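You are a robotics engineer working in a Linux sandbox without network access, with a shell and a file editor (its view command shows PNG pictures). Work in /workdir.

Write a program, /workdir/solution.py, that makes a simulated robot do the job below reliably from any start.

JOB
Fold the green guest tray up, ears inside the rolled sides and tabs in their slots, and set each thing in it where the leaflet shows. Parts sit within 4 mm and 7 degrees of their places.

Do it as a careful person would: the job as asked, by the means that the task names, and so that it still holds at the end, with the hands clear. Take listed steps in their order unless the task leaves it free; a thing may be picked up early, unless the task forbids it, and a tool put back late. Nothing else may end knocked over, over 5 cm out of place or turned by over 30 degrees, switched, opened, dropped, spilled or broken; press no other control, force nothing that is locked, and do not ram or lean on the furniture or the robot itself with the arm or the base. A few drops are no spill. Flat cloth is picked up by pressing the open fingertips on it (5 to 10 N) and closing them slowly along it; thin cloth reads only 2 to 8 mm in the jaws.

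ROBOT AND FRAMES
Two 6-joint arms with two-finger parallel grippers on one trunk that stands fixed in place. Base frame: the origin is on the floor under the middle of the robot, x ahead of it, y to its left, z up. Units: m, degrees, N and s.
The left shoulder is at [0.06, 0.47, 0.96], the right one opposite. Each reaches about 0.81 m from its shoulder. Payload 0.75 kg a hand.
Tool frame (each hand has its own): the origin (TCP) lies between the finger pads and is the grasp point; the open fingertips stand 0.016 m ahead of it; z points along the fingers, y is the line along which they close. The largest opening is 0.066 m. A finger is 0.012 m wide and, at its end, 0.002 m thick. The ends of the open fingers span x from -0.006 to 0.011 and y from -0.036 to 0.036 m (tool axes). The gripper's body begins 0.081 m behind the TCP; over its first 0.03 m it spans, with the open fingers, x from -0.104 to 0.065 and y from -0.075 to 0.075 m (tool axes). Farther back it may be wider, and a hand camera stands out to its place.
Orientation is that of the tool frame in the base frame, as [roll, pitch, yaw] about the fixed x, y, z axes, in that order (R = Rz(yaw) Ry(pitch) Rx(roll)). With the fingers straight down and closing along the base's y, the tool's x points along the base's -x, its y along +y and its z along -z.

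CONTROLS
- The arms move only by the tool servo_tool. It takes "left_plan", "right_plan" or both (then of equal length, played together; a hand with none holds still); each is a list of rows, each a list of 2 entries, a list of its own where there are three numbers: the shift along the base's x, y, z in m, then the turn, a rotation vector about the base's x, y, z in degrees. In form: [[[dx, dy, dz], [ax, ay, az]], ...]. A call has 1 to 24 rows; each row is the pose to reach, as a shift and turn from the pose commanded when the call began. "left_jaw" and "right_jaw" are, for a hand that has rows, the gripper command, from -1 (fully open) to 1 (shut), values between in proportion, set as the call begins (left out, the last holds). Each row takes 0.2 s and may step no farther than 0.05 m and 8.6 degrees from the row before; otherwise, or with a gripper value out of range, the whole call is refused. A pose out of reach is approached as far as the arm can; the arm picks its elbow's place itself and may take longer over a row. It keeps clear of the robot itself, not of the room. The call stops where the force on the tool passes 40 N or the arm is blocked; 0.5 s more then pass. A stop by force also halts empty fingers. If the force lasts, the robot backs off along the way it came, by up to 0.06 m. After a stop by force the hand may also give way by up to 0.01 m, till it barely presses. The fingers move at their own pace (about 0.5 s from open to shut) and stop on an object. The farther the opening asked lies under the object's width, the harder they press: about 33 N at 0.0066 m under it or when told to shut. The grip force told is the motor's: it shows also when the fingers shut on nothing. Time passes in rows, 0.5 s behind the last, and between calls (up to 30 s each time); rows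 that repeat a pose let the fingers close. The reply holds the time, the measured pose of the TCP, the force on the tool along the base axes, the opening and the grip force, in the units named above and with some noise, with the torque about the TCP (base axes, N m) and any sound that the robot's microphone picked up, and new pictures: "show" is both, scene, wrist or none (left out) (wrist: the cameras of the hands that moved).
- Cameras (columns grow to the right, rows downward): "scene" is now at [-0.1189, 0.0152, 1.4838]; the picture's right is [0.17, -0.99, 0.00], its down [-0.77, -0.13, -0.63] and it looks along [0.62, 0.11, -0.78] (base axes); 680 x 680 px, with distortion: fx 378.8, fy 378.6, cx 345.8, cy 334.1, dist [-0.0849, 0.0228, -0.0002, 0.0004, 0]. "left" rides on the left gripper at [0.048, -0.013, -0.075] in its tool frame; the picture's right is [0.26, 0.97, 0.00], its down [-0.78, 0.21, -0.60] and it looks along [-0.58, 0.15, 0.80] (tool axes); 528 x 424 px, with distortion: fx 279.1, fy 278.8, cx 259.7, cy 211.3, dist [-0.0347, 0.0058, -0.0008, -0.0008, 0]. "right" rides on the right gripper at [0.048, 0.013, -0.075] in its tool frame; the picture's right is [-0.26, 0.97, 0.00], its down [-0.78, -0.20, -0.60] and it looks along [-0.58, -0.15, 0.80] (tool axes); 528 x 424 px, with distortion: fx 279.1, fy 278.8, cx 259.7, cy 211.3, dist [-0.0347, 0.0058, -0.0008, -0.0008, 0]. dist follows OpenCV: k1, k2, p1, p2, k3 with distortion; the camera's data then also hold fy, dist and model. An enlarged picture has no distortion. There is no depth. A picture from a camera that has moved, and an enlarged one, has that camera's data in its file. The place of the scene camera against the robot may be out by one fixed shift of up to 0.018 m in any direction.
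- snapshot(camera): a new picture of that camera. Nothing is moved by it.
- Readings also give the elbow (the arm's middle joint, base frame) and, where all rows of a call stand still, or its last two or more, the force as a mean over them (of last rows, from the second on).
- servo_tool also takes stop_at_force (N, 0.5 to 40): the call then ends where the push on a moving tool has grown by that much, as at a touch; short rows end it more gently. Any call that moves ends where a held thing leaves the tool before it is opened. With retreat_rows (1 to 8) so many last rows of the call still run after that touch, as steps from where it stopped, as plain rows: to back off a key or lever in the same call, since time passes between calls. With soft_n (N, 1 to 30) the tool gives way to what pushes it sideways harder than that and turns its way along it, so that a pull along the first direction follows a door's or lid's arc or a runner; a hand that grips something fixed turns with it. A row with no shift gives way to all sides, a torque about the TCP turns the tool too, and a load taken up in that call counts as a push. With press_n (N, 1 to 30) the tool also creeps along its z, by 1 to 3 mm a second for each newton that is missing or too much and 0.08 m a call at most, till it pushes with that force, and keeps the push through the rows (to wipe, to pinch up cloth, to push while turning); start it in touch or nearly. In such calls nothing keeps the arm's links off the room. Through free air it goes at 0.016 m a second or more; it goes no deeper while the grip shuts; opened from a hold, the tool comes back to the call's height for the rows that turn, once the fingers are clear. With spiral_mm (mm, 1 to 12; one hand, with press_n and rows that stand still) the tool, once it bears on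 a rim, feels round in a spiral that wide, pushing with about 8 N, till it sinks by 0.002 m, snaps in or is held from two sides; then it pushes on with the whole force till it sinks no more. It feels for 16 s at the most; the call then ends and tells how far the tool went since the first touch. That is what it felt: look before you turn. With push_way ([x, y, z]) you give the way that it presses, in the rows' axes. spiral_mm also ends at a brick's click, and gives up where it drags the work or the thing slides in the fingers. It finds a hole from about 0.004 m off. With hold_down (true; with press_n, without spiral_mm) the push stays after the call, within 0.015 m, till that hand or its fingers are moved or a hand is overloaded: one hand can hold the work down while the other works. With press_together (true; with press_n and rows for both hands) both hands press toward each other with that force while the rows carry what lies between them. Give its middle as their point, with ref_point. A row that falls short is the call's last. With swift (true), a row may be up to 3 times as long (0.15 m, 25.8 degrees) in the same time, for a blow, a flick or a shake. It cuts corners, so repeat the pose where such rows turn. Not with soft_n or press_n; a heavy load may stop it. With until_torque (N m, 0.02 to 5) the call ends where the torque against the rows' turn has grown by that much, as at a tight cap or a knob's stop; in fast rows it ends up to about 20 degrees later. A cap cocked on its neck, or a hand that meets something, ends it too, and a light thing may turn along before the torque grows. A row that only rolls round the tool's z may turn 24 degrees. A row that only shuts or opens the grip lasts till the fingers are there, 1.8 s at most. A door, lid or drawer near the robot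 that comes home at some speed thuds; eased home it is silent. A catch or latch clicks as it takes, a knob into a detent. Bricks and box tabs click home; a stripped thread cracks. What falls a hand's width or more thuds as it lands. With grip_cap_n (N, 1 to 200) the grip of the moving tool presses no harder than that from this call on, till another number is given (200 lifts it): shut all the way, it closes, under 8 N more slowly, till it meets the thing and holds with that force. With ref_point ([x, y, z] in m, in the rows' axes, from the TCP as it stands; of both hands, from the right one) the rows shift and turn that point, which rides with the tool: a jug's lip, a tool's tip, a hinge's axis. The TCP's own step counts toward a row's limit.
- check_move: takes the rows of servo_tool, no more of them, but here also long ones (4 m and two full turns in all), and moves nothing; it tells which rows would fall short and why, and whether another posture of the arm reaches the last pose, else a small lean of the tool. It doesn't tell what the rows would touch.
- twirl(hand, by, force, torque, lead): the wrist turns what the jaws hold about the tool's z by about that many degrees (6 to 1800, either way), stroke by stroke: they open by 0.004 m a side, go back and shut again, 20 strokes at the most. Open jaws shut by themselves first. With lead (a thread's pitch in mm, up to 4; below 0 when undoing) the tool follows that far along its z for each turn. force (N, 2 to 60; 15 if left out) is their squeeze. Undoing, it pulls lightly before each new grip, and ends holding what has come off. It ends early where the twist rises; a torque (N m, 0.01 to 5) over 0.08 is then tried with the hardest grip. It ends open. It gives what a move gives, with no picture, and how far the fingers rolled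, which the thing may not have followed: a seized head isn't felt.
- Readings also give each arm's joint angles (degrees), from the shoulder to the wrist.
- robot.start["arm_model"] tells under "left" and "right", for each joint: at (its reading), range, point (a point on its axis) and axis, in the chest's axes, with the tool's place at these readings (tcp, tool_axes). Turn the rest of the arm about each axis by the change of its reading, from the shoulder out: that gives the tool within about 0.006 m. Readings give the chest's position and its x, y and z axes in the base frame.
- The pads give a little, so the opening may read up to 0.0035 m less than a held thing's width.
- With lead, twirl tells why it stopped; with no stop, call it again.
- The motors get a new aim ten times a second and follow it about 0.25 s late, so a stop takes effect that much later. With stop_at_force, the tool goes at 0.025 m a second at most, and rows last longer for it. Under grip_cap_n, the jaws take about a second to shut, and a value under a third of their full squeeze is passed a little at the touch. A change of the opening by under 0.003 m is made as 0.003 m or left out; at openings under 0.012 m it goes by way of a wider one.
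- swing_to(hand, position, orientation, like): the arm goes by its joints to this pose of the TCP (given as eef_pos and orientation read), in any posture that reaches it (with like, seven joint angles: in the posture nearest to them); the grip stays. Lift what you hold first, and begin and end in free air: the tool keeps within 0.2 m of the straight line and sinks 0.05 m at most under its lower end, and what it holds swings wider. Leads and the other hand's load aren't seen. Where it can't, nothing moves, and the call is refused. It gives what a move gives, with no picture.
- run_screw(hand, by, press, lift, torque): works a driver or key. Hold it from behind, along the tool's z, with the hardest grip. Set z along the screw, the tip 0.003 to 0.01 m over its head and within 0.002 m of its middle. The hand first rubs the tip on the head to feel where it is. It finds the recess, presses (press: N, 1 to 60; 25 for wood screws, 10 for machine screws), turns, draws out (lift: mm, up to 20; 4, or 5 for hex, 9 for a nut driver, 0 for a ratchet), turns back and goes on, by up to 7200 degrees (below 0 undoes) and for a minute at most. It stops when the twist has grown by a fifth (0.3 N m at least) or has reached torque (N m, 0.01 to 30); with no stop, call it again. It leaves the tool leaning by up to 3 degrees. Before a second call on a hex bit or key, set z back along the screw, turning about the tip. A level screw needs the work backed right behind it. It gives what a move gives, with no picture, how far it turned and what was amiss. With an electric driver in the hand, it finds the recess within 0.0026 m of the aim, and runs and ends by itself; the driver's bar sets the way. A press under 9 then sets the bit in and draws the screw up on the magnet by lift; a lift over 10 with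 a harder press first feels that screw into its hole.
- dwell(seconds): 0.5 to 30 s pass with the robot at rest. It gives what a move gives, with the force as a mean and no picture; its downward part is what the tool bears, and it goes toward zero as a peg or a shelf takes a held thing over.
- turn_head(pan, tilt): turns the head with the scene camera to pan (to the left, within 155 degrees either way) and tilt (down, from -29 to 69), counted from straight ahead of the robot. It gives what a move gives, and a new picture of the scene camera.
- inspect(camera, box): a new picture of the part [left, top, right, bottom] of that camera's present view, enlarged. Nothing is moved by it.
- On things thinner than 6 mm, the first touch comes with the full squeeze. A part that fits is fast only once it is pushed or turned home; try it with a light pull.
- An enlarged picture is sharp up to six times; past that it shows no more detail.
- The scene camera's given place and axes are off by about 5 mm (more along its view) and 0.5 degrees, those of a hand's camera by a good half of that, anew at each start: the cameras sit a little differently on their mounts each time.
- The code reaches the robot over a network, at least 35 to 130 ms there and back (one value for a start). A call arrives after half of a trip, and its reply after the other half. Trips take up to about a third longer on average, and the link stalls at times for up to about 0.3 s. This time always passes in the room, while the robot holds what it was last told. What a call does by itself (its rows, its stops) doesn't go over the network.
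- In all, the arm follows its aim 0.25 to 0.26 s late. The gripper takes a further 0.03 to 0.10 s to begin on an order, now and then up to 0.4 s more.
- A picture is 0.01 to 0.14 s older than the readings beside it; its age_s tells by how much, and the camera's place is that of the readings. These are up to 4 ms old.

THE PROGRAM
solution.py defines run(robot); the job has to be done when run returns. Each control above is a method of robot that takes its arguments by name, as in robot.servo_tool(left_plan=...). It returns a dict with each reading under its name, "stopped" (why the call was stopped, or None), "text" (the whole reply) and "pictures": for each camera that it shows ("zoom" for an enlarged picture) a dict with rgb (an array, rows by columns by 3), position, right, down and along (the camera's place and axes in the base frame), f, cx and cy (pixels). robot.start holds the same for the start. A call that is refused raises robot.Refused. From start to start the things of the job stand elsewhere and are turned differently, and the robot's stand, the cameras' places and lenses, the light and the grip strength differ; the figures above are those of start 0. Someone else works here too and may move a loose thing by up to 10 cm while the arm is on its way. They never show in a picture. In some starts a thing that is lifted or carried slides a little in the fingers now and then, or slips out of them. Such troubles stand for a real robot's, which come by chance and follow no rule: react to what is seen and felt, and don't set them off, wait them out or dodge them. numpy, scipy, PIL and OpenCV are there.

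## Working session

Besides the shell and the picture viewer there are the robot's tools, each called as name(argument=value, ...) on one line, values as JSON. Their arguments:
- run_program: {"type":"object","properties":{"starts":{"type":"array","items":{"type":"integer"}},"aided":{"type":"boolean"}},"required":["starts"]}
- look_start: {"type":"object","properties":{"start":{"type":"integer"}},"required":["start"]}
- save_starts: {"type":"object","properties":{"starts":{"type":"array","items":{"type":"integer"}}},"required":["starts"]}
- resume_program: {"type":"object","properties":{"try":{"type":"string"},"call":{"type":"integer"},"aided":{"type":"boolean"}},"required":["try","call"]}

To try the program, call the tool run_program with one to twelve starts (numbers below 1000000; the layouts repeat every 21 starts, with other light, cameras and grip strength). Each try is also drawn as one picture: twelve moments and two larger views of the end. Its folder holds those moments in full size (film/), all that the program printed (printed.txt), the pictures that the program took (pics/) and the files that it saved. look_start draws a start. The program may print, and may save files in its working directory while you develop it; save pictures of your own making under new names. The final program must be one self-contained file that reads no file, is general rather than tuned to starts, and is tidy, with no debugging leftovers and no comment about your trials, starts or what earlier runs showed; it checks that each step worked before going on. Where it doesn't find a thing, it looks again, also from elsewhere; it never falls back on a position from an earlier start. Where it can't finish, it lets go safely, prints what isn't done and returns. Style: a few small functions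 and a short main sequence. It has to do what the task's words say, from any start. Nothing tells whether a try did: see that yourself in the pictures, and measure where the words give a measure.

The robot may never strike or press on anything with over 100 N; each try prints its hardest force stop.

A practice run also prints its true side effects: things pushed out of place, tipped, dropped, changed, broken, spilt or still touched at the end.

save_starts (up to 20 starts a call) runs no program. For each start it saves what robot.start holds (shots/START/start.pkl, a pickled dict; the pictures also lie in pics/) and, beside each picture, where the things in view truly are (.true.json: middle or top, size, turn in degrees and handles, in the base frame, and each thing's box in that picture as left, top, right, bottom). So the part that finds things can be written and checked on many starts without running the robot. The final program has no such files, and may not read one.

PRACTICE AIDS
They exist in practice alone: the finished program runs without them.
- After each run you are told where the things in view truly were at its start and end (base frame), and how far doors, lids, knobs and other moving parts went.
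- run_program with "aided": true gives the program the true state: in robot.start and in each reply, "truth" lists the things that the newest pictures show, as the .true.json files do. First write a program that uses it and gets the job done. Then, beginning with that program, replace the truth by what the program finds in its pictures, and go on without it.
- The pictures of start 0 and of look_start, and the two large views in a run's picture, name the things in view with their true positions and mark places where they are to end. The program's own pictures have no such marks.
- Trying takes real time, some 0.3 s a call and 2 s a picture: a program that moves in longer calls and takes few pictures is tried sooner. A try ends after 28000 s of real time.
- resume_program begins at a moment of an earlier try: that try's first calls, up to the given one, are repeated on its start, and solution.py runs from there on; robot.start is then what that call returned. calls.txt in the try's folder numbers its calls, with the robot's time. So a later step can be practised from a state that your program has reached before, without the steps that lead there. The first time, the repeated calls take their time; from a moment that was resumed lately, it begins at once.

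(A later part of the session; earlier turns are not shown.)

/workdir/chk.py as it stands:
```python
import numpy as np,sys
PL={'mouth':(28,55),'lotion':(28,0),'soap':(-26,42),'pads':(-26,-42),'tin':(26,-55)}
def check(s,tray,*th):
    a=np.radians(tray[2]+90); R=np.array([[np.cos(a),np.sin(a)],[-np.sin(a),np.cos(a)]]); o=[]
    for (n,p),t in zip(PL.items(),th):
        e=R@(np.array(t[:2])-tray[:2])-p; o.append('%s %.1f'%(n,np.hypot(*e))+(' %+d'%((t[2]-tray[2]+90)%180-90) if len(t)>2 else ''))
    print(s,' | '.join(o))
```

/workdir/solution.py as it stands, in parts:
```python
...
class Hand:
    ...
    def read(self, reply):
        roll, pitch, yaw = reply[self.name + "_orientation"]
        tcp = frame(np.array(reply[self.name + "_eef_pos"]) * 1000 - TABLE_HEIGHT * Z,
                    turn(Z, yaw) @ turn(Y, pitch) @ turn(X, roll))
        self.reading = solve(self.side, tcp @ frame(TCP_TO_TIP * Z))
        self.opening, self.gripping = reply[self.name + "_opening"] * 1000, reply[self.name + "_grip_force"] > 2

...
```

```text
truly, parts that move: green guest tray right front ear turns from 90 (shut) to 0 (open) degrees: 0 at the start, -9 to 164.3 on the way, 89.5 at the end; green guest tray right wall top turns from 90 (shut) to 0 (open) degrees: -0 at the start, -0 to 101.9 on the way, 89.1 at the end; green guest tray right outer wall turns from 90 (shut) to 0 (open) degrees: 0 at the start, 0 to 89.6 on the way, 89.4 at the end; green guest tray right inner wall turns from 90 (shut) to 0 (open) degrees: -0 at the start, -0 to 105.3 on the way, 91.2 at the end; green guest tray left front ear turns from 90 (shut) to 0 (open) degrees: -0 at the start, -9 to 167 on the way, 89.5 at the end; green guest tray right back ear turns from 90 (shut) to 0 (open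) degrees: 0 at the start, -52.1 to 166.8 on the way, 89.5 at the end; green guest tray front wall turns from 90 (shut) to 0 (open) degrees: -0 at the start, -0 to 141.6 on the way, 89.4 at the end; green guest tray left outer wall turns from 90 (shut) to 0 (open) degrees: 0 at the start, 0 to 89.8 on the way, 89.4 at the end
Setback: the lip balm tin is not where it was
Setback: the tray is not where it was
The tray is folded and filled.

start 110: the program ran to its end; ended at 1456 s after 595 calls; force stops 0; side effects: none; picture: runs/084_start110/film.png
truly, at the start (base frame, m): green guest tray middle [0.437, -0.02, 0.741], turned -96.0 degrees; mouthwash middle [0.483, -0.284, 0.776], turned -2.0 degrees; hand lotion middle [0.592, 0.191, 0.776], turned -15.0 degrees; guest soap middle [0.354, 0.185, 0.751], turned 102.0 degrees; cotton pad box middle [0.396, -0.269, 0.752], turned -104.0 degrees; lip balm tin middle [0.437, 0.229, 0.75], turned -98.0 degrees; green guest tray right inner wall middle [0.42, -0.192, 0.741], turned to -0.0 degrees (shut 90.0, open 0.0); green guest tray right wall top middle [0.422, -0.169, 0.741], turned to -0.0 degrees (shut 90.0, open 0.0); green guest tray right outer wall middle [0.424, -0.146, 0.741], turned to 0.0 degrees (shut 90.0, open 0.0); green guest tray right front ear middle [0.349, -0.139, 0.741], turned to 0.0 degrees (shut 90.0, open 0.0); green guest tray right back ear middle [0.499, -0.154, 0.741], turned to 0.0 degrees (shut 90.0, open 0.0); guest tray leaflet middle [0.622, -0.08, 0.888], turned -91.0 degrees; green guest tray left front ear middle [0.375, 0.115, 0.741], turned to -0.0 degrees (shut 90.0, open 0.0); green guest tray left outer wall middle [0.45, 0.107, 0.741],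 turned to 0.0 degrees (shut 90.0, open 0.0); green guest tray left wall top middle [0.452, 0.13, 0.741], turned to -0.0 degrees (shut 90.0, open 0.0); green guest tray left inner wall middle [0.455, 0.153, 0.741], turned to -0.0 degrees (shut 90.0, open 0.0)
truly, at the end (base frame, m): green guest tray middle [0.388, -0.027, 0.741], turned -91.0 degrees; mouthwash middle [0.417, 0.029, 0.778], turned 117.0 degrees; hand lotion middle [0.413, -0.028, 0.778], turned -45.0 degrees; guest soap middle [0.363, 0.016, 0.753], turned 90.0 degrees; cotton pad box middle [0.361, -0.066, 0.754], turned -91.0 degrees; lip balm tin middle [0.412, -0.084, 0.752], turned -156.0 degrees; large flush button middle [0.372, 0.465, 0.761], turned -90.0 degrees; small flush button middle [0.372, 0.392, 0.761], turned -90.0 degrees; small trim ring middle [0.372, 0.319, 0.754], turned -90.0 degrees; cover plate middle [0.496, 0.381, 0.767], turned -90.0 degrees; back plate middle [0.472, 0.615, 0.769], turned -90.0 degrees; flush plate board middle [0.502, 0.605, 0.749], turned -90.0 degrees; flush plate leaflet middle [0.634, 0.545, 0.897], turned -90.0 degrees; green guest tray right wall top middle [0.386, -0.131, 0.783], turned to 89.0 degrees (shut 90.0, open 0.0); green guest tray right front ear middle [0.353, -0.13, 0.761], turned to 89.5 degrees (shut 90.0, open 0.0); green guest tray right outer wall middle [0.385, -0.133, 0.762], turned to 89.4 degrees (shut 90.0, open 0.0)
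truly, parts that move: green guest tray right inner wall turns from 90 (shut) to 0 (open) degrees: -0 at the start, -0 to 102.9 on the way, 91.4 at the end; green guest tray right wall top turns from 90 (shut) to 0 (open) degrees: -0 at the start, -0 to 101.4 on the way, 89 at the end; green guest tray right outer wall turns from 90 (shut) to 0 (open) degrees: 0 at the start, 0 to 89.7 on the way, 89.4 at the end; green guest tray right front ear turns from 90 (shut) to 0 (open) degrees: 0 at the start, -31 to 165.3 on the way, 89.5 at the end; green guest tray right back ear turns from 90 (shut) to 0 (open) degrees: 0 at the start, -34.3 to 169.3 on the way, 89.5 at the end; green guest tray left front ear turns from 90 (shut) to 0 (open) degrees: -0 at the start, -31 to 161.8 on the way, 89.5 at the end; green guest tray left outer wall turns from 90 (shut) to 0 (open) degrees: 0 at the start, 0 to 90.6 on the way, 89.4 at the end; green guest tray left wall top turns from 90 (shut) to 0 (open) degrees: -0 at the start, -0 to 103.7 on the way, 88.9 at the end
The tray is folded and filled.

start 111: the program ran to its end; ended at 1492 s after 577 calls; force stops 0; side effects: none; picture: runs/084_start111/film.png
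truly, at the start (base frame, m): green guest tray middle [0.401, -0.031, 0.741], turned -100.0 degrees; mouthwash middle [0.418, -0.287, 0.776], turned 80.0 degrees; hand lotion middle [0.544, 0.204, 0.776], turned 80.0 degrees; guest soap middle [0.332, 0.22, 0.751], turned -89.0 degrees; cotton pad box middle [0.313, -0.269, 0.752], turned 47.0 degrees; lip balm tin middle [0.272, 0.233, 0.75], turned 176.0 degrees; green guest tray left inner wall middle [0.43, 0.139, 0.741], turned to -0.0 degrees (shut 90.0, open 0.0); green guest tray left wall top middle [0.427, 0.117, 0.741], turned to -0.0 degrees (shut 90.0, open 0.0); green guest tray left front ear middle [0.348, 0.107, 0.741], turned to -0.0 degrees (shut 90.0, open 0.0); green guest tray left outer wall middle [0.423, 0.094, 0.741], turned to 0.0 degrees (shut 90.0, open 0.0); green guest tray right inner wall middle [0.372, -0.202, 0.741], turned to -0.0 degrees (shut 90.0, open 0.0); green guest tray right wall top middle [0.376, -0.179, 0.741], turned to -0.0 degrees (shut 90.0, open 0.0); green guest tray right outer wall middle [0.379, -0.156, 0.741], turned to 0.0 degrees (shut 90.0, open 0.0); green guest tray right front ear middle [0.305, -0.144, 0.741], turned to 0.0 degrees (shut 90.0, open 0.0); green guest tray right back ear middle [0.454, -0.17, 0.741], turned to 0.0 degrees (shut 90.0, open 0.0); green guest tray left back ear middle [0.497, 0.081, 0.741], turned to 0.0 degrees (shut 90.0, open 0.0)
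truly, at the end (base frame, m): green guest tray middle [0.365, -0.027, 0.741], turned -91.0 degrees; mouthwash middle [0.395, 0.027, 0.778], turned -146.0 degrees; hand lotion middle [0.392, -0.026, 0.778], turned 125.0 degrees; guest soap middle [0.34, 0.015, 0.753], turned -92.0 degrees; cotton pad box middle [0.339, -0.069, 0.754], turned 88.0 degrees; lip balm tin middle [0.391, -0.083, 0.752], turned -20.0 degrees; large flush button middle [0.322, 0.465, 0.761], turned -90.0 degrees; small flush button middle [0.322, 0.392, 0.761], turned -90.0 degrees; cover plate middle [0.446, 0.381, 0.767], turned -90.0 degrees; small trim ring middle [0.322, 0.319, 0.754], turned -90.0 degrees; back plate middle [0.422, 0.615, 0.769], turned -90.0 degrees; flush plate leaflet middle [0.584, 0.545, 0.897], turned -90.0 degrees; flush plate board middle [0.452, 0.605, 0.749], turned -90.0 degrees; green guest tray right wall top middle [0.364, -0.131, 0.783], turned to 91.2 degrees (shut 90.0, open 0.0); green guest tray right outer wall middle [0.364, -0.133, 0.762], turned to 89.4 degrees (shut 90.0, open 0.0); green guest tray right front ear middle [0.332, -0.13, 0.761], turned to 89.5 degrees (shut 90.0, open 0.0)
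truly, parts that move: green guest tray left inner wall turns from 90 (shut) to 0 (open) degrees: -0 at the start, -0 to 108.6 on the way, 90.4 at the end; green guest tray left wall top turns from 90 (shut) to 0 (open) degrees: -0 at the start, -0 to 101.3 on the way, 89.4 at the end; green guest tray left front ear turns from 90 (shut) to 0 (open) degrees: -0 at the start, -44 to 160 on the way, 89.5 at the end; green guest tray left outer wall turns from 90 (shut) to 0 (open) degrees: 0 at the start, 0 to 89.8 on the way, 89.4 at the end; green guest tray right inner wall turns from 90 (shut) to 0 (open) degrees: -0 at the start, -0 to 104.6 on the way, 89.2 at the end; green guest tray right wall top turns from 90 (shut) to 0 (open) degrees: -0 at the start, -0 to 102.1 on the way, 91.2 at the end; green guest tray right outer wall turns from 90 (shut) to 0 (open) degrees: 0 at the start, 0 to 89.8 on the way, 89.4 at the end; green guest tray right front ear turns from 90 (shut) to 0 (open) degrees: 0 at the start, -44 to 165.8 on the way, 89.5 at the end
The tray is folded and filled.

start 113: the program ran to its end; ended at 1350 s after 508 calls; force stops 0; side effects: none; picture: runs/084_start113/film.png
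truly, at the start (base frame, m): green guest tray middle [0.411, -0.006, 0.741], turned -105.0 degrees; mouthwash middle [0.481, -0.293, 0.776], turned -102.0 degrees; hand lotion middle [0.625, 0.231, 0.776], turned -54.0 degrees; guest soap middle [0.387, 0.229, 0.751], turned -102.0 degrees; cotton pad box middle [0.369, -0.282, 0.752], turned 68.0 degrees; lip balm tin middle [0.47, 0.21, 0.75], turned -83.0 degrees; green guest tray left front ear middle [0.371, 0.136, 0.741], turned to -0.0 degrees (shut 90.0, open 0.0); green guest tray right front ear middle [0.306, -0.11, 0.741], turned to 0.0 degrees (shut 90.0, open 0.0); green guest tray right wall top middle [0.373, -0.151, 0.741], turned to -0.0 degrees (shut 90.0, open 0.0); green guest tray right inner wall middle [0.367, -0.173, 0.741], turned to -0.0 degrees (shut 90.0, open 0.0); green guest tray right outer wall middle [0.379, -0.129, 0.741], turned to 0.0 degrees (shut 90.0, open 0.0); green guest tray left outer wall middle [0.444, 0.117, 0.741], turned to 0.0 degrees (shut 90.0, open 0.0); green guest tray front wall middle [0.337, 0.014, 0.741], turned to -0.0 degrees (shut 90.0, open 0.0); green guest tray left wall top middle [0.45, 0.139, 0.741], turned to -0.0 degrees (shut 90.0, open 0.0); green guest tray left inner wall middle [0.456, 0.161, 0.741], turned to -0.0 degrees (shut 90.0, open 0.0); green guest tray right back ear middle [0.452, -0.149, 0.741], turned to 0.0 degrees (shut 90.0, open 0.0)
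truly, at the end (base frame, m): green guest tray middle [0.392, -0.022, 0.741], turned -90.0 degrees; mouthwash middle [0.418, 0.032, 0.778], turned -72.0 degrees; hand lotion middle [0.419, -0.023, 0.778], turned -24.0 degrees; guest soap middle [0.366, 0.018, 0.753], turned -89.0 degrees; cotton pad box middle [0.366, -0.062, 0.754], turned 90.0 degrees; lip balm tin middle [0.418, -0.078, 0.752], turned -112.0 degrees; large flush button middle [0.372, 0.465, 0.761], turned -90.0 degrees; small flush button middle [0.372, 0.392, 0.761], turned -90.0 degrees; small trim ring middle [0.372, 0.319, 0.754], turned -90.0 degrees; cover plate middle [0.496, 0.381, 0.767], turned -90.0 degrees; back plate middle [0.472, 0.615, 0.769], turned -90.0 degrees; flush plate board middle [0.502, 0.605, 0.749], turned -90.0 degrees; flush plate leaflet middle [0.634, 0.545, 0.897], turned -90.0 degrees; green guest tray right wall top middle [0.392, -0.126, 0.783], turned to 89.1 degrees (shut 90.0, open 0.0); green guest tray right front ear middle [0.36, -0.126, 0.761], turned to 89.5 degrees (shut 90.0, open 0.0); green guest tray right outer wall middle [0.392, -0.128, 0.762], turned to 89.4 degrees (shut 90.0, open 0.0)
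truly, parts that move: green guest tray left front ear turns from 90 (shut) to 0 (open) degrees: -0 at the start, -52.4 to 161.5 on the way, 89.5 at the end; green guest tray right front ear turns from 90 (shut) to 0 (open) degrees: 0 at the start, -52.4 to 164.9 on the way, 89.5 at the end; green guest tray right wall top turns from 90 (shut) to 0 (open) degrees: -0 at the start, -0 to 102.3 on the way, 89.1 at the end; green guest tray right inner wall turns from 90 (shut) to 0 (open) degrees: -0 at the start, -0 to 105.9 on the way, 91.3 at the end; green guest tray right outer wall turns from 90 (shut) to 0 (open) degrees: 0 at the start, 0 to 89.8 on the way, 89.4 at the end; green guest tray left outer wall turns from 90 (shut) to 0 (open) degrees: 0 at the start, 0 to 90.5 on the way, 89.4 at the end; green guest tray front wall turns from 90 (shut) to 0 (open) degrees: -0 at the start, -0 to 155.1 on the way, 89.8 at the end; green guest tray left wall top turns from 90 (shut) to 0 (open) degrees: -0 at the start, -0 to 103.6 on the way, 90.5 at the end
The tray is folded and filled.

start 116: the program ran to its end; ended at 1647 s after 614 calls; force stops 0; side effects: none; picture: runs/084_start116/film.png
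truly, at the start (base frame, m): green guest tray middle [0.39, 0.067, 0.741], turned -80.0 degrees; mouthwash middle [0.413, -0.161, 0.776], turned 72.0 degrees; hand lotion middle [0.563, 0.372, 0.776], turned -59.0 degrees; guest soap middle [0.344, 0.371, 0.751], turned 20.0 degrees; cotton pad box middle [0.311, -0.146, 0.752], turned 128.0 degrees; lip balm tin middle [0.476, 0.365, 0.75], turned -70.0 degrees; green guest tray left inner wall middle [0.361, 0.237, 0.741], turned to -0.0 degrees (shut 90.0, open 0.0); green guest tray left wall top middle [0.365, 0.215, 0.741], turned to -0.0 degrees (shut 90.0, open 0.0); green guest tray left outer wall middle [0.369, 0.192, 0.741], turned to 0.0 degrees (shut 90.0, open 0.0); green guest tray left front ear middle [0.294, 0.179, 0.741], turned to -0.0 degrees (shut 90.0, open 0.0); green guest tray left back ear middle [0.443, 0.205, 0.741], turned to 0.0 degrees (shut 90.0, open 0.0); guest tray leaflet middle [0.577, 0.096, 0.888], turned -88.0 degrees; green guest tray right front ear middle [0.337, -0.072, 0.741], turned to 0.0 degrees (shut 90.0, open 0.0); green guest tray front wall middle [0.314, 0.053, 0.741], turned to -0.0 degrees (shut 90.0, open 0.0); green guest tray back wall middle [0.466, 0.08, 0.741], turned to -0.0 degrees (shut 90.0, open 0.0); green guest tray right outer wall middle [0.412, -0.059, 0.741], turned to 0.0 degrees (shut 90.0, open 0.0)
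truly, at the end (base frame, m): green guest tray middle [0.363, 0.088, 0.741], turned -91.0 degrees; mouthwash middle [0.392, 0.145, 0.778], turned -138.0 degrees; hand lotion middle [0.39, 0.087, 0.778], turned 0.0 degrees; guest soap middle [0.337, 0.132, 0.753], turned 89.0 degrees; cotton pad box middle [0.338, 0.047, 0.754], turned -91.0 degrees; lip balm tin middle [0.389, 0.034, 0.752], turned -85.0 degrees; small trim ring middle [0.322, 0.469, 0.754], turned -90.0 degrees; small flush button middle [0.322, 0.542, 0.761], turned -90.0 degrees; cover plate middle [0.446, 0.531, 0.767], turned -90.0 degrees; large flush button middle [0.322, 0.615, 0.761], turned -90.0 degrees; green guest tray left wall top middle [0.365, 0.192, 0.783], turned to 89.8 degrees (shut 90.0, open 0.0); green guest tray left outer wall middle [0.365, 0.195, 0.762], turned to 89.4 degrees (shut 90.0, open 0.0); green guest tray left front ear middle [0.332, 0.193, 0.761], turned to 89.5 degrees (shut 90.0, open 0.0); green guest tray left inner wall middle [0.365, 0.19, 0.762], turned to 90.0 degrees (shut 90.0, open 0.0); flush plate leaflet middle [0.584, 0.695, 0.897], turned -90.0 degrees; back plate middle [0.422, 0.765, 0.769], turned -90.0 degrees
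truly, parts that move: green guest tray left inner wall turns from 90 (shut) to 0 (open) degrees: -0 at the start, -0 to 108.5 on the way, 90 at the end; green guest tray left wall top turns from 90 (shut) to 0 (open) degrees: -0 at the start, -0 to 102 on the way, 89.8 at the end; green guest tray left outer wall turns from 90 (shut) to 0 (open) degrees: 0 at the start, -0.1 to 89.7 on the way, 89.4 at the end; green guest tray left front ear turns from 90 (shut) to 0 (open) degrees: -0 at the start, -29.2 to 164.6 on the way, 89.5 at the end; green guest tray left back ear turns from 90 (shut) to 0 (open) degrees: 0 at the start, -61.9 to 165.1 on the way, 89.5 at the end; green guest tray right front ear turns from 90 (shut) to 0 (open) degrees: 0 at the start, -29.2 to 162 on the way, 89.5 at the end; green guest tray front wall turns from 90 (shut) to 0 (open) degrees: -0 at the start, -0 to 149.9 on the way, 89.4 at the end; green guest tray back wall turns from 90 (shut) to 0 (open) degrees: -0 at the start, -0 to 157.7 on the way, 90.1 at the end
The tray is folded and filled.

start 117: the program ran to its end; ended at 1594 s after 625 calls; force stops 0; side effects: none; picture: runs/084_start117/film.png
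truly, at the start (base frame, m): green guest tray middle [0.506, 0.007, 0.741], turned -107.0 degrees; mouthwash middle [0.478, -0.241, 0.776], turned -27.0 degrees; hand lotion middle [0.576, 0.253, 0.776], turned 131.0 degrees; guest soap middle [0.43, 0.268, 0.751], turned 90.0 degrees; cotton pad box middle [0.398, -0.233, 0.752], turned 81.0 degrees; lip balm tin middle [0.508, 0.265, 0.75], turned 153.0 degrees; green guest tray right front ear middle [0.397, -0.093, 0.741], turned to 0.0 degrees (shut 90.0, open 0.0); green guest tray right inner wall middle [0.456, -0.159, 0.741], turned to -0.0 degrees (shut 90.0, open 0.0); green guest tray right wall top middle [0.462, -0.137, 0.741], turned to -0.0 degrees (shut 90.0, open 0.0); green guest tray right outer wall middle [0.469, -0.115, 0.741], turned to 0.0 degrees (shut 90.0, open 0.0); green guest tray front wall middle [0.432, 0.029, 0.741], turned to -0.0 degrees (shut 90.0, open 0.0); green guest tray right back ear middle [0.541, -0.137, 0.741], turned to -0.0 degrees (shut 90.0, open 0.0); green guest tray left front ear middle [0.47, 0.15, 0.741], turned to -0.0 degrees (shut 90.0, open 0.0); small trim ring middle [0.422, 0.369, 0.754], turned -90.0 degrees; green guest tray left outer wall middle [0.542, 0.128, 0.741], turned to 0.0 degrees (shut 90.0, open 0.0); green guest tray back wall middle [0.58, -0.016, 0.741], turned to -0.0 degrees (shut 90.0, open 0.0)
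truly, at the end (base frame, m): green guest tray middle [0.413, 0.005, 0.741], turned -88.0 degrees; mouthwash middle [0.439, 0.062, 0.778], turned 142.0 degrees; hand lotion middle [0.443, 0.006, 0.778], turned -136.0 degrees; guest soap middle [0.387, 0.046, 0.753], turned 92.0 degrees; cotton pad box middle [0.39, -0.037, 0.754], turned 92.0 degrees; lip balm tin middle [0.441, -0.049, 0.752], turned 124.0 degrees; small flush button middle [0.422, 0.442, 0.761], turned -90.0 degrees; large flush button middle [0.422, 0.515, 0.761], turned -90.0 degrees; small trim ring middle [0.422, 0.369, 0.754], turned -90.0 degrees; cover plate middle [0.546, 0.431, 0.767], turned -90.0 degrees; back plate middle [0.522, 0.665, 0.769], turned -90.0 degrees; flush plate board middle [0.552, 0.655, 0.749], turned -90.0 degrees; flush plate leaflet middle [0.684, 0.595, 0.897], turned -90.0 degrees; green guest tray left wall top middle [0.409, 0.109, 0.783], turned to 89.9 degrees (shut 90.0, open 0.0); green guest tray left outer wall middle [0.409, 0.111, 0.762], turned to 89.4 degrees (shut 90.0, open 0.0); green guest tray right wall top middle [0.418, -0.098, 0.783], turned to 89.9 degrees (shut 90.0, open 0.0)
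truly, parts that move: green guest tray right front ear turns from 90 (shut) to 0 (open) degrees: 0 at the start, -55.9 to 163.8 on the way, 89.5 at the end; green guest tray right inner wall turns from 90 (shut) to 0 (open) degrees: -0 at the start, -0 to 109.2 on the way, 90.4 at the end; green guest tray right wall top turns from 90 (shut) to 0 (open) degrees: -0 at the start, -0 to 102 on the way, 89.9 at the end; green guest tray right outer wall turns from 90 (shut) to 0 (open) degrees: 0 at the start, 0 to 89.9 on the way, 89.4 at the end; green guest tray front wall turns from 90 (shut) to 0 (open) degrees: -0 at the start, -0 to 156 on the way, 90.1 at the end; green guest tray right back ear turns from 90 (shut) to 0 (open) degrees: -0 at the start, -9.4 to 170.7 on the way, 89.5 at the end; green guest tray left front ear turns from 90 (shut) to 0 (open) degrees: -0 at the start, -55.9 to 162.6 on the way, 89.5 at the end; green guest tray left outer wall turns from 90 (shut) to 0 (open) degrees: 0 at the start, -0.1 to 89.7 on the way, 89.4 at the end
The tray is folded and filled.

start 118: the simulator could not run this start; take another
```

```bash
cd /workdir && cp solution.py sol_final_084.py && cat > c084.py <<'E'
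exec(open('chk.py').read())
check(104,(387,2,-91),(415,57),(415,3),(363,47,91),(361,-40,90),(411,-54))
check(105,(422,32,-90),(450,88),(449,32),(397,74,-90),(395,-12,-90),(447,-23))
check(106,(421,75,-91),(449,130),(449,73),(395,117,89),(393,34,88),(448,19))
check(107,(421,-3,-91),(451,53),(450,-2),(396,40,90),(395,-45,89),(447,-57))
check(108,(415,4,-88),(443,61),(443,6),(390,45,-88),(392,-39,92),(442,-51))
check(109,(390,87,-91),(420,143),(416,87),(366,129,-91),(364,47,88),(414,32))
check(110,(388,-27,-91),(417,29),(413,-28),(363,16,90),(361,-66,-91),(412,-84))
check(111,(365,-27,-91),(395,27),(392,-26),(340,15,-92),(339,-69,88),(391,-83))
check(113,(392,-22,-90),(418,32),(419,-23),(366,18,-89),(366,-62,90),(418,-78))
check(116,(363,88,-91),(392,145),(390,87),(337,132,89),(338,47,-91),(389,34))
check(117,(413,5,-88),(439,62),(443,6),(387,46,92),(390,-37,92),(441,-49))
E
python c084.py; ls runs | tail -15; cat runs/084_start108/printed.txt; cat runs/084_start109/printed.txt
```

```text
104 mouth 1.1 | lotion 1.5 | soap 2.8 +2 | pads 0.9 +1 | tin 1.2
105 mouth 1.0 | lotion 1.0 | soap 1.0 +0 | pads 2.2 +0 | tin 1.0
106 mouth 1.1 | lotion 1.5 | soap 0.9 +0 | pads 1.4 -1 | tin 2.0
107 mouth 1.8 | lotion 1.8 | soap 0.6 +1 | pads 0.9 +0 | tin 1.7
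108 mouth 2.2 | lotion 1.0 | soap 2.5 +0 | pads 1.5 +0 | tin 1.3
109 mouth 1.8 | lotion 2.1 | soap 1.3 +0 | pads 1.7 -1 | tin 1.1
110 mouth 1.5 | lotion 3.0 | soap 0.6 +1 | pads 2.6 +0 | tin 1.9
111 mouth 1.2 | lotion 1.8 | soap 0.5 -1 | pads 0.9 -1 | tin 1.1
113 mouth 2.2 | lotion 1.4 | soap 2.0 +1 | pads 2.0 +0 | tin 1.0
116 mouth 2.5 | lotion 1.1 | soap 1.7 +0 | pads 1.8 +0 | tin 1.7
117 mouth 1.1 | lotion 2.0 | soap 1.5 +0 | pads 1.8 +0 | tin 0.1
081_start96
082_start96
083_start96
084_start104
084_start105
084_start106
084_start107
084_start108
084_start109
084_start110
084_start111
084_start113
084_start116
084_start117
084_start118
Setback: stopped in row 8 (right hand): the held thing left the tool; the commanded pose is now the measured one
The tray is folded and filled.
Setback: the lip balm tin is not where it was
Setback: the tray is not where it was
The tray is folded and filled.
```

View /workdir/runs/084_start108/film.png

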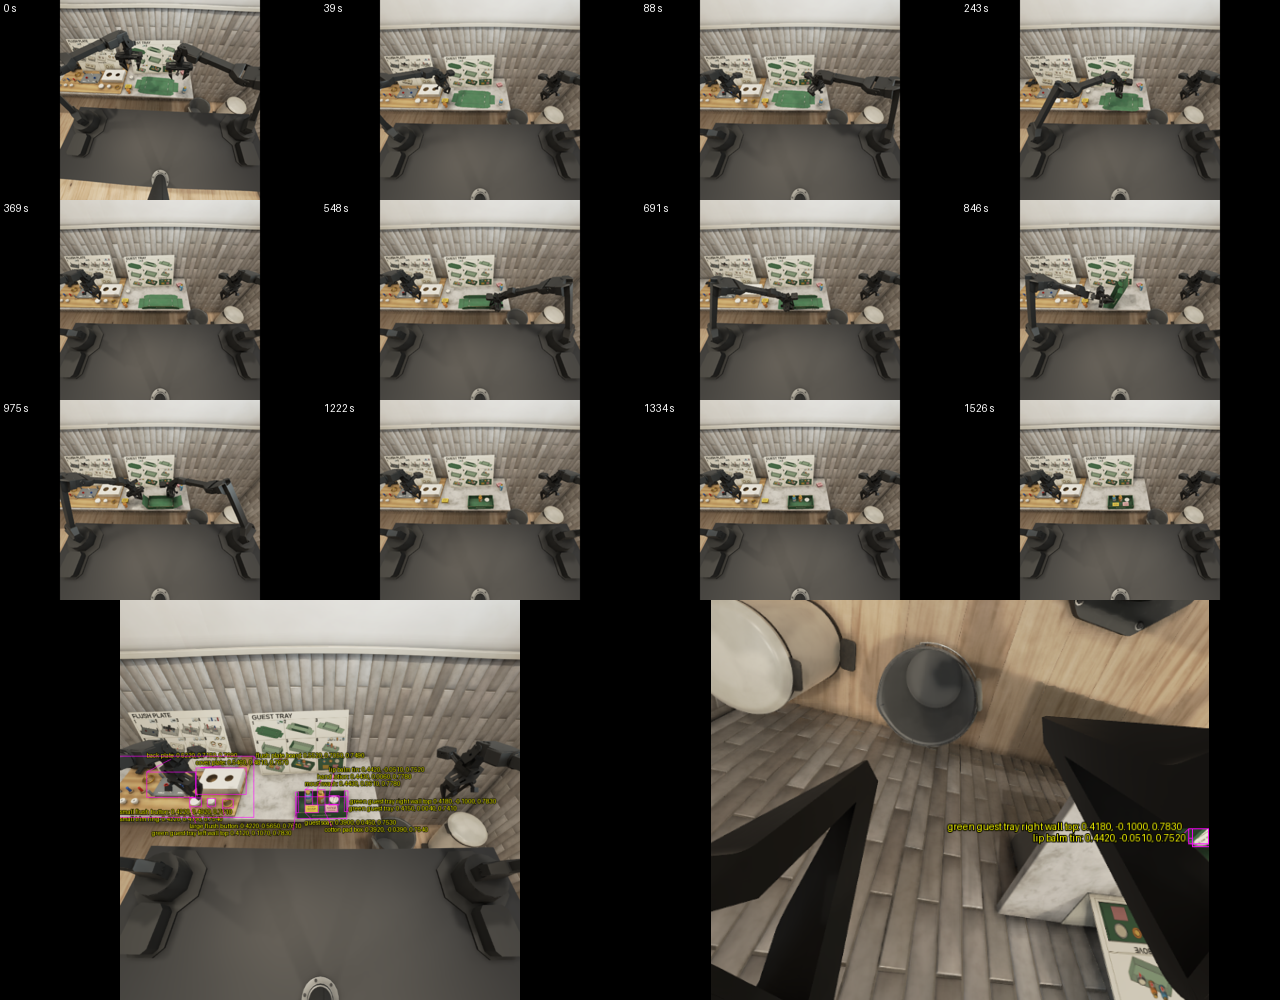

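View /workdir/runs/084_start109/film.png

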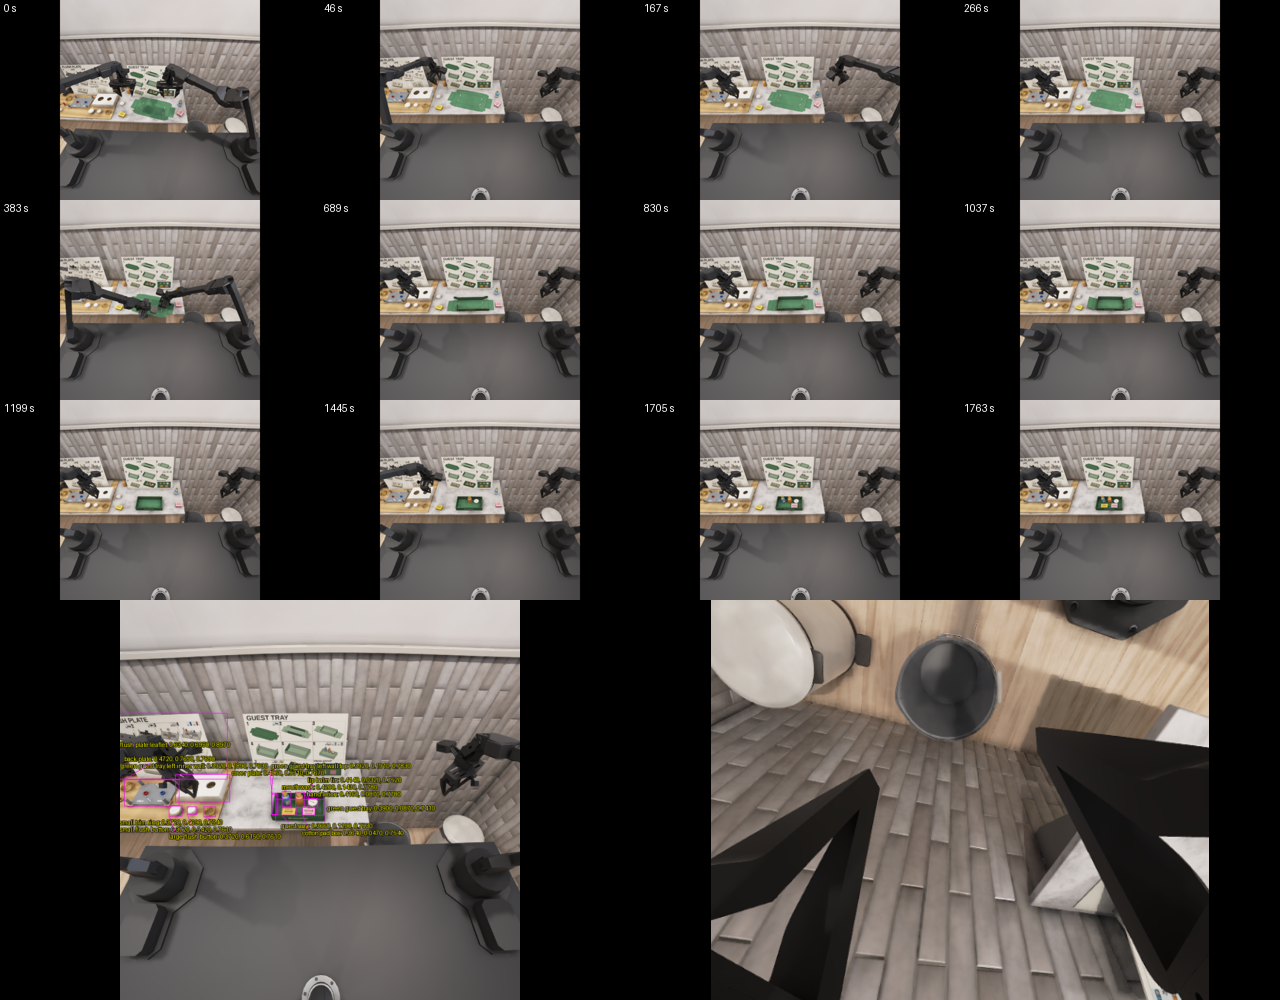

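```bash
cd /workdir && ls runs/084_start108 runs/084_start108/film; grep -n -i "left the tool" runs/084_start108/calls.txt | cut -c1-300; awk 'NR>=1' runs/084_start108/calls.txt | sed -n 335,385p | cut -c1-170; ls runs/084_start108/pics | wc -l
```

```text
runs/084_start108:
calls.txt
film
film.png
pics
printed.txt
solution.py

runs/084_start108/film:
00_0s.png
01_39s.png
02_88s.png
03_243s.png
04_369s.png
05_548s.png
06_691s.png
07_846s.png
08_975s.png
09_1222s.png
10_1334s.png
11_1526s.png
335 918.8 s servo_tool
336 924.3 s servo_tool
337 925.3 s servo_tool
338 926.4 s turn_head
339 926.5 s inspect
340 936.2 s inspect
341 936.3 s inspect
342 949.5 s servo_tool
343 949.6 s snapshot
344 952.6 s servo_tool
345 953.6 s servo_tool
346 954.6 s servo_tool
347 957.0 s servo_tool
348 958.1 s servo_tool
349 959.2 s servo_tool
350 960.2 s servo_tool
351 961.2 s servo_tool
352 963.4 s servo_tool
353 967.2 s servo_tool
354 967.3 s snapshot
355 970.3 s servo_tool
356 971.3 s servo_tool
357 972.4 s servo_tool
358 975.2 s servo_tool
359 976.2 s servo_tool
360 977.2 s servo_tool
361 978.2 s servo_tool
362 982.4 s servo_tool
363 983.9 s servo_tool
364 985.5 s servo_tool
365 986.5 s servo_tool
366 987.5 s servo_tool
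367 989.5 s servo_tool
368 990.9 s servo_tool
369 991.9 s servo_tool
370 997.4 s servo_tool
371 999.6 s servo_tool
372 1000.8 s servo_tool
373 1002.6 s servo_tool
374 1007.1 s servo_tool
375 1012.1 s servo_tool
376 1013.2 s turn_head
377 1013.3 s inspect
378 1019.9 s inspect
379 1020.0 s inspect
380 1032.2 s servo_tool
381 1032.3 s snapshot
382 1035.3 s servo_tool
383 1036.3 s servo_tool
384 1037.3 s servo_tool
385 1039.8 s servo_tool
298
```

View /workdir/runs/084_start108/film/07_846s.png

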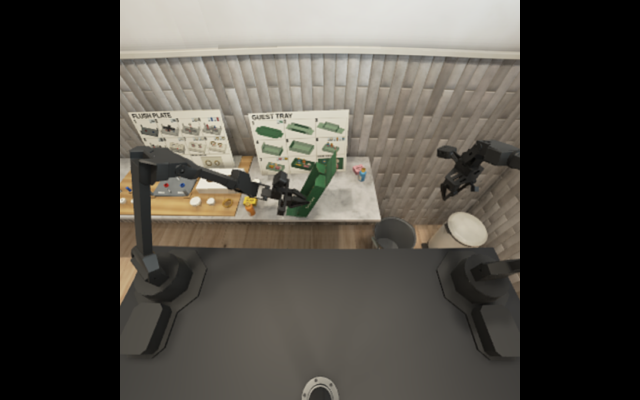

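```bash
cd /workdir && sed -n 270,335p runs/084_start108/calls.txt | cut -c1-100 | paste - - - ; ls runs/084_start108/pics | tr '\n' ' ' | cut -c1-3000; grep -n "^def \|^class " solution.py | sed -n 60,200p
```

```text
270 709.8 s servo_tool	271 710.8 s servo_tool	272 711.8 s servo_tool
273 714.4 s servo_tool	274 715.6 s servo_tool	275 717.5 s servo_tool
276 722.1 s servo_tool	277 726.7 s servo_tool	278 727.8 s turn_head
279 727.9 s inspect	280 737.9 s inspect	281 738.0 s inspect
282 751.8 s servo_tool	283 751.9 s snapshot	284 755.0 s servo_tool
285 756.0 s servo_tool	286 758.4 s servo_tool	287 760.6 s servo_tool
288 765.3 s servo_tool	289 765.4 s snapshot	290 768.6 s servo_tool
291 769.6 s servo_tool	292 770.6 s servo_tool	293 771.6 s servo_tool
294 775.2 s servo_tool	295 777.7 s servo_tool	296 778.7 s servo_tool
297 779.7 s servo_tool	298 782.5 s servo_tool	299 783.8 s servo_tool
300 785.6 s servo_tool	301 790.6 s servo_tool	302 795.7 s servo_tool
303 796.8 s turn_head	304 796.9 s inspect	305 806.2 s inspect
306 806.4 s inspect	307 819.6 s servo_tool	308 820.4 s servo_tool
309 820.5 s snapshot	310 823.5 s servo_tool	311 826.0 s servo_tool
312 827.0 s servo_tool	313 832.4 s servo_tool	314 837.0 s servo_tool
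315 845.7 s dwell	316 851.1 s servo_tool	317 852.1 s servo_tool
318 853.9 s servo_tool	319 859.4 s servo_tool	320 860.2 s servo_tool
321 861.2 s turn_head	322 861.4 s inspect	323 871.2 s inspect
324 871.3 s inspect	325 884.2 s servo_tool	326 885.2 s servo_tool
327 885.3 s snapshot	328 888.3 s servo_tool	329 890.8 s servo_tool
330 896.3 s servo_tool	331 900.9 s servo_tool	332 909.5 s dwell
333 915.0 s servo_tool	334 916.0 s servo_tool	335 918.8 s servo_tool
000_left.json 000_left.png 000_right.json 000_right.png 000_scene.json 000_scene.png 004_scene.json 004_scene.png 005_zoom.json 005_zoom.png 006_scene.json 006_scene.png 007_zoom.json 007_zoom.png 012_left.json 012_left.png 014_left.json 014_left.png 017_left.json 017_left.png 026_left.json 026_left.png 028_left.json 028_left.png 031_left.json 031_left.png 035_left.json 035_left.png 038_left.json 038_left.png 051_right.json 051_right.png 053_right.json 053_right.png 056_right.json 056_right.png 060_right.json 060_right.png 063_right.json 063_right.png 065_right.json 065_right.png 070_right.json 070_right.png 073_right.json 073_right.png 077_zoom.json 077_zoom.png 079_zoom.json 079_zoom.png 080_zoom.json 080_zoom.png 081_scene.json 081_scene.png 082_zoom.json 082_zoom.png 083_zoom.json 083_zoom.png 084_zoom.json 084_zoom.png 089_right.json 089_right.png 109_scene.json 109_scene.png 110_zoom.json 110_zoom.png 111_zoom.json 111_zoom.png 112_zoom.json 112_zoom.png 115_left.json 115_left.png 124_scene.json 124_scene.png 125_zoom.json 125_zoom.png 126_zoom.json 126_zoom.png 127_zoom.json 127_zoom.png 130_left.json 130_left.png 134_right.json 134_right.png 149_scene.json 149_scene.png 150_zoom.json 150_zoom.png 151_zoom.json 151_zoom.png 152_zoom.json 152_zoom.png 155_left.json 155_left.png 173_scene.json 173_scene.png 174_zoom.json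 174_zoom.png 175_zoom.json 175_zoom.png 176_zoom.json 176_zoom.png 179_right.json 179_right.png 184_left.json 184_left.png 203_scene.json 203_scene.png 204_zoom.json 204_zoom.png 205_zoom.json 205_zoom.png 206_zoom.json 206_zoom.png 208_right.json 208_right.png 213_left.json 213_left.png 229_scene.json 229_scene.png 230_zoom.json 230_zoom.png 231_zoom.json 231_zoom.png 232_zoom.json 232_zoom.png 234_right.json 234_right.png 242_left.json 242_left.png 256_scene.json 256_scene.png 257_zoom.json 257_zoom.png 258_zoom.json 258_zoom.png 259_zoom.json 259_zoom.png 261_right.json 261_right.png 272_left.json 272_left.png 287_scene.json 287_scene.png 288_zoom.json 288_zoom.png 289_zoom.json 289_zoom.png 290_zoom.json 290_zoom.png 292_left.json 292_left.png 304_right.json 304_right.png 317_scene.json 317_scene.png 318_zoom.json 318_zoom.png 319_zoom.json 319_zoom.png 320_zoom.json 320_zoom.png 322_left.json 322_left.png 328_right.json 328_right.png 343_scene.json 343_scene.png 344_zoom.json 344_zoom.png 345_zoom.json 345_zoom.png 346_zoom.json 346_zoom.png 349_left.json 349_left.png 362_scene.json 362_scene.png 363_zoom.json 363_zoom.png 364_zoom.json 364_zoom.png 365_zoom.json 365_zoom.png 368_right.json 368_right.png 380_scene.json 380_scene.png 381_zoom.json 381_zoom.png 382_zoom.json 382_zoom.png 383_zoom.json 383_zoom.png 385_right.json 385_right.png 396_left.json 396_left.png 419_scene.json 419_scene.png 420_zoom.json 420_zoom.png 421_zoom.json 421_zoom.png 422_zoom.json 422_zoom.png 424_left.json 424_left.png 432_right.json 432_right.png 455_scene.json 455_scene.png 456_zoom.json 456_zoom.png 457_zoom.json 457_zoom.png 458_zoom
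825:def finger_sight(views):
832:def photograph_blank(rig, tray, hand):
844:def calibrate(rig, tray, scene, shots):
879:class Thing:
930:def leaflet_things():
938:def coloured(view, lowest, highest, saturation):
947:def hull_mask(view, points):
951:def silhouette(view, thing):
955:def silhouettes(view, things):
959:def grain(image, faint):
967:def align(view, thing, edges, patch, pose, reach):
992:def colour_clues(view, thing, usable):
1001:def label_clues(view, tin, blind, middle, spread):
1023:def fit_outline(view, thing, blind, pose, patch=None):
1040:def on_grid(view, image, xs, ys, height):
1045:def table_edge(view, middle):
1058:def board_edge(view, middle, edge):
1065:def leaflet_pose(view, tray):
1079:class Box:
1093:def hull(near, far, depths, spacing):
1113:def hand_points(step):
1118:class OtherHand:
1128:def margin(side, steps, obstacles, touchable):
1142:def roomiest(options, room, enough=ENOUGH):
1157:class Move:
1164:class Bench:
1255:def boxes_of(thing, padding):
1270:def screened(view, tray, point):
1275:def spot(bench, view, thing, others, laid):
1293:def seek_tray(rig, tray, pan):
1298:def find_tray(bench):
1312:def search_views(bench):
1325:def find_things(bench):
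1340:def view_from_above(bench, point):
1351:def check_bottle(bench, bottle):
1360:def look(bench):
1373:def confirm(bench, hand, name, seen):
1381:def check_tray(bench, hand):
1391:def check_thing(bench, hand, thing):
1410:def wall_site(face, side):
1414:def end_site(side):
1418:def arc(angle, radius, along=0.0):
1422:def tilted(tilt, lean):
1427:def touching(point, axes, jaws, spot=(3, 0, 0), **how):
1432:def backed(step, distance, **how):
1436:def raised(step, height, **how):
1440:def moved(steps, pose):
1444:def hold_down(side, x, y, lean, force, tilt=0, jaws=0):
1452:def let_go(step):
1460:def pinch(angle, along, lean):
1467:def sweep_wall(start, along, tilt, lean):
1487:def comb_ear(angle, lean):
1499:def keep_upright(wall, along, lean):
1507:def astride(outward, height, jaws, **how):
1512:def roll_flap(outer, inner, tilt):
1533:def press_home():
1547:def slide(bench, goal):
1559:def shift(bench, goal):
1574:def fold_wall(bench, face):
1590:def crease_back_wall(bench):
1610:def wall_holds(bench, faces):
1616:def fold_ear(bench, face, side):
1622:def crease_end(bench, side):
1635:def roll_end(bench, side):
1662:def grips(thing):
1674:def from_the_top(alike, pose):
1679:def taking(grip, play):
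1686:def setting(grip):
1694:class Carry:
1705:def room_among_things(bench, thing):
1711:def ways_to_take(bench, thing, pose):
1720:def plan_carry(bench, thing, ways, goal):
1733:def carry(bench, plan):
1767:def gap_to_blank(pose, points):
1771:def route(bench, place):
1778:def hindrance(bench, thing, pose, place):
1788:def folding_place(bench):
1799:def free_spots(bench, thing, near, posture):
1809:def plan_aside(bench, thing, near, suits, posture=CROSSWISE):
1822:def stand_up(bench, bottle):
1838:def next_fold(tray):
1856:def fold_further(bench):
1874:def place_of(thing, tray):
1878:def misplaced(bench):
1884:def set_in(bench, thing):
1897:def fill_further(bench):
1906:def survey(rig):
1929:def advance(bench):
1944:def persist(rig, step, attempts):
1961:def undone(bench):
1967:def run(robot):
```

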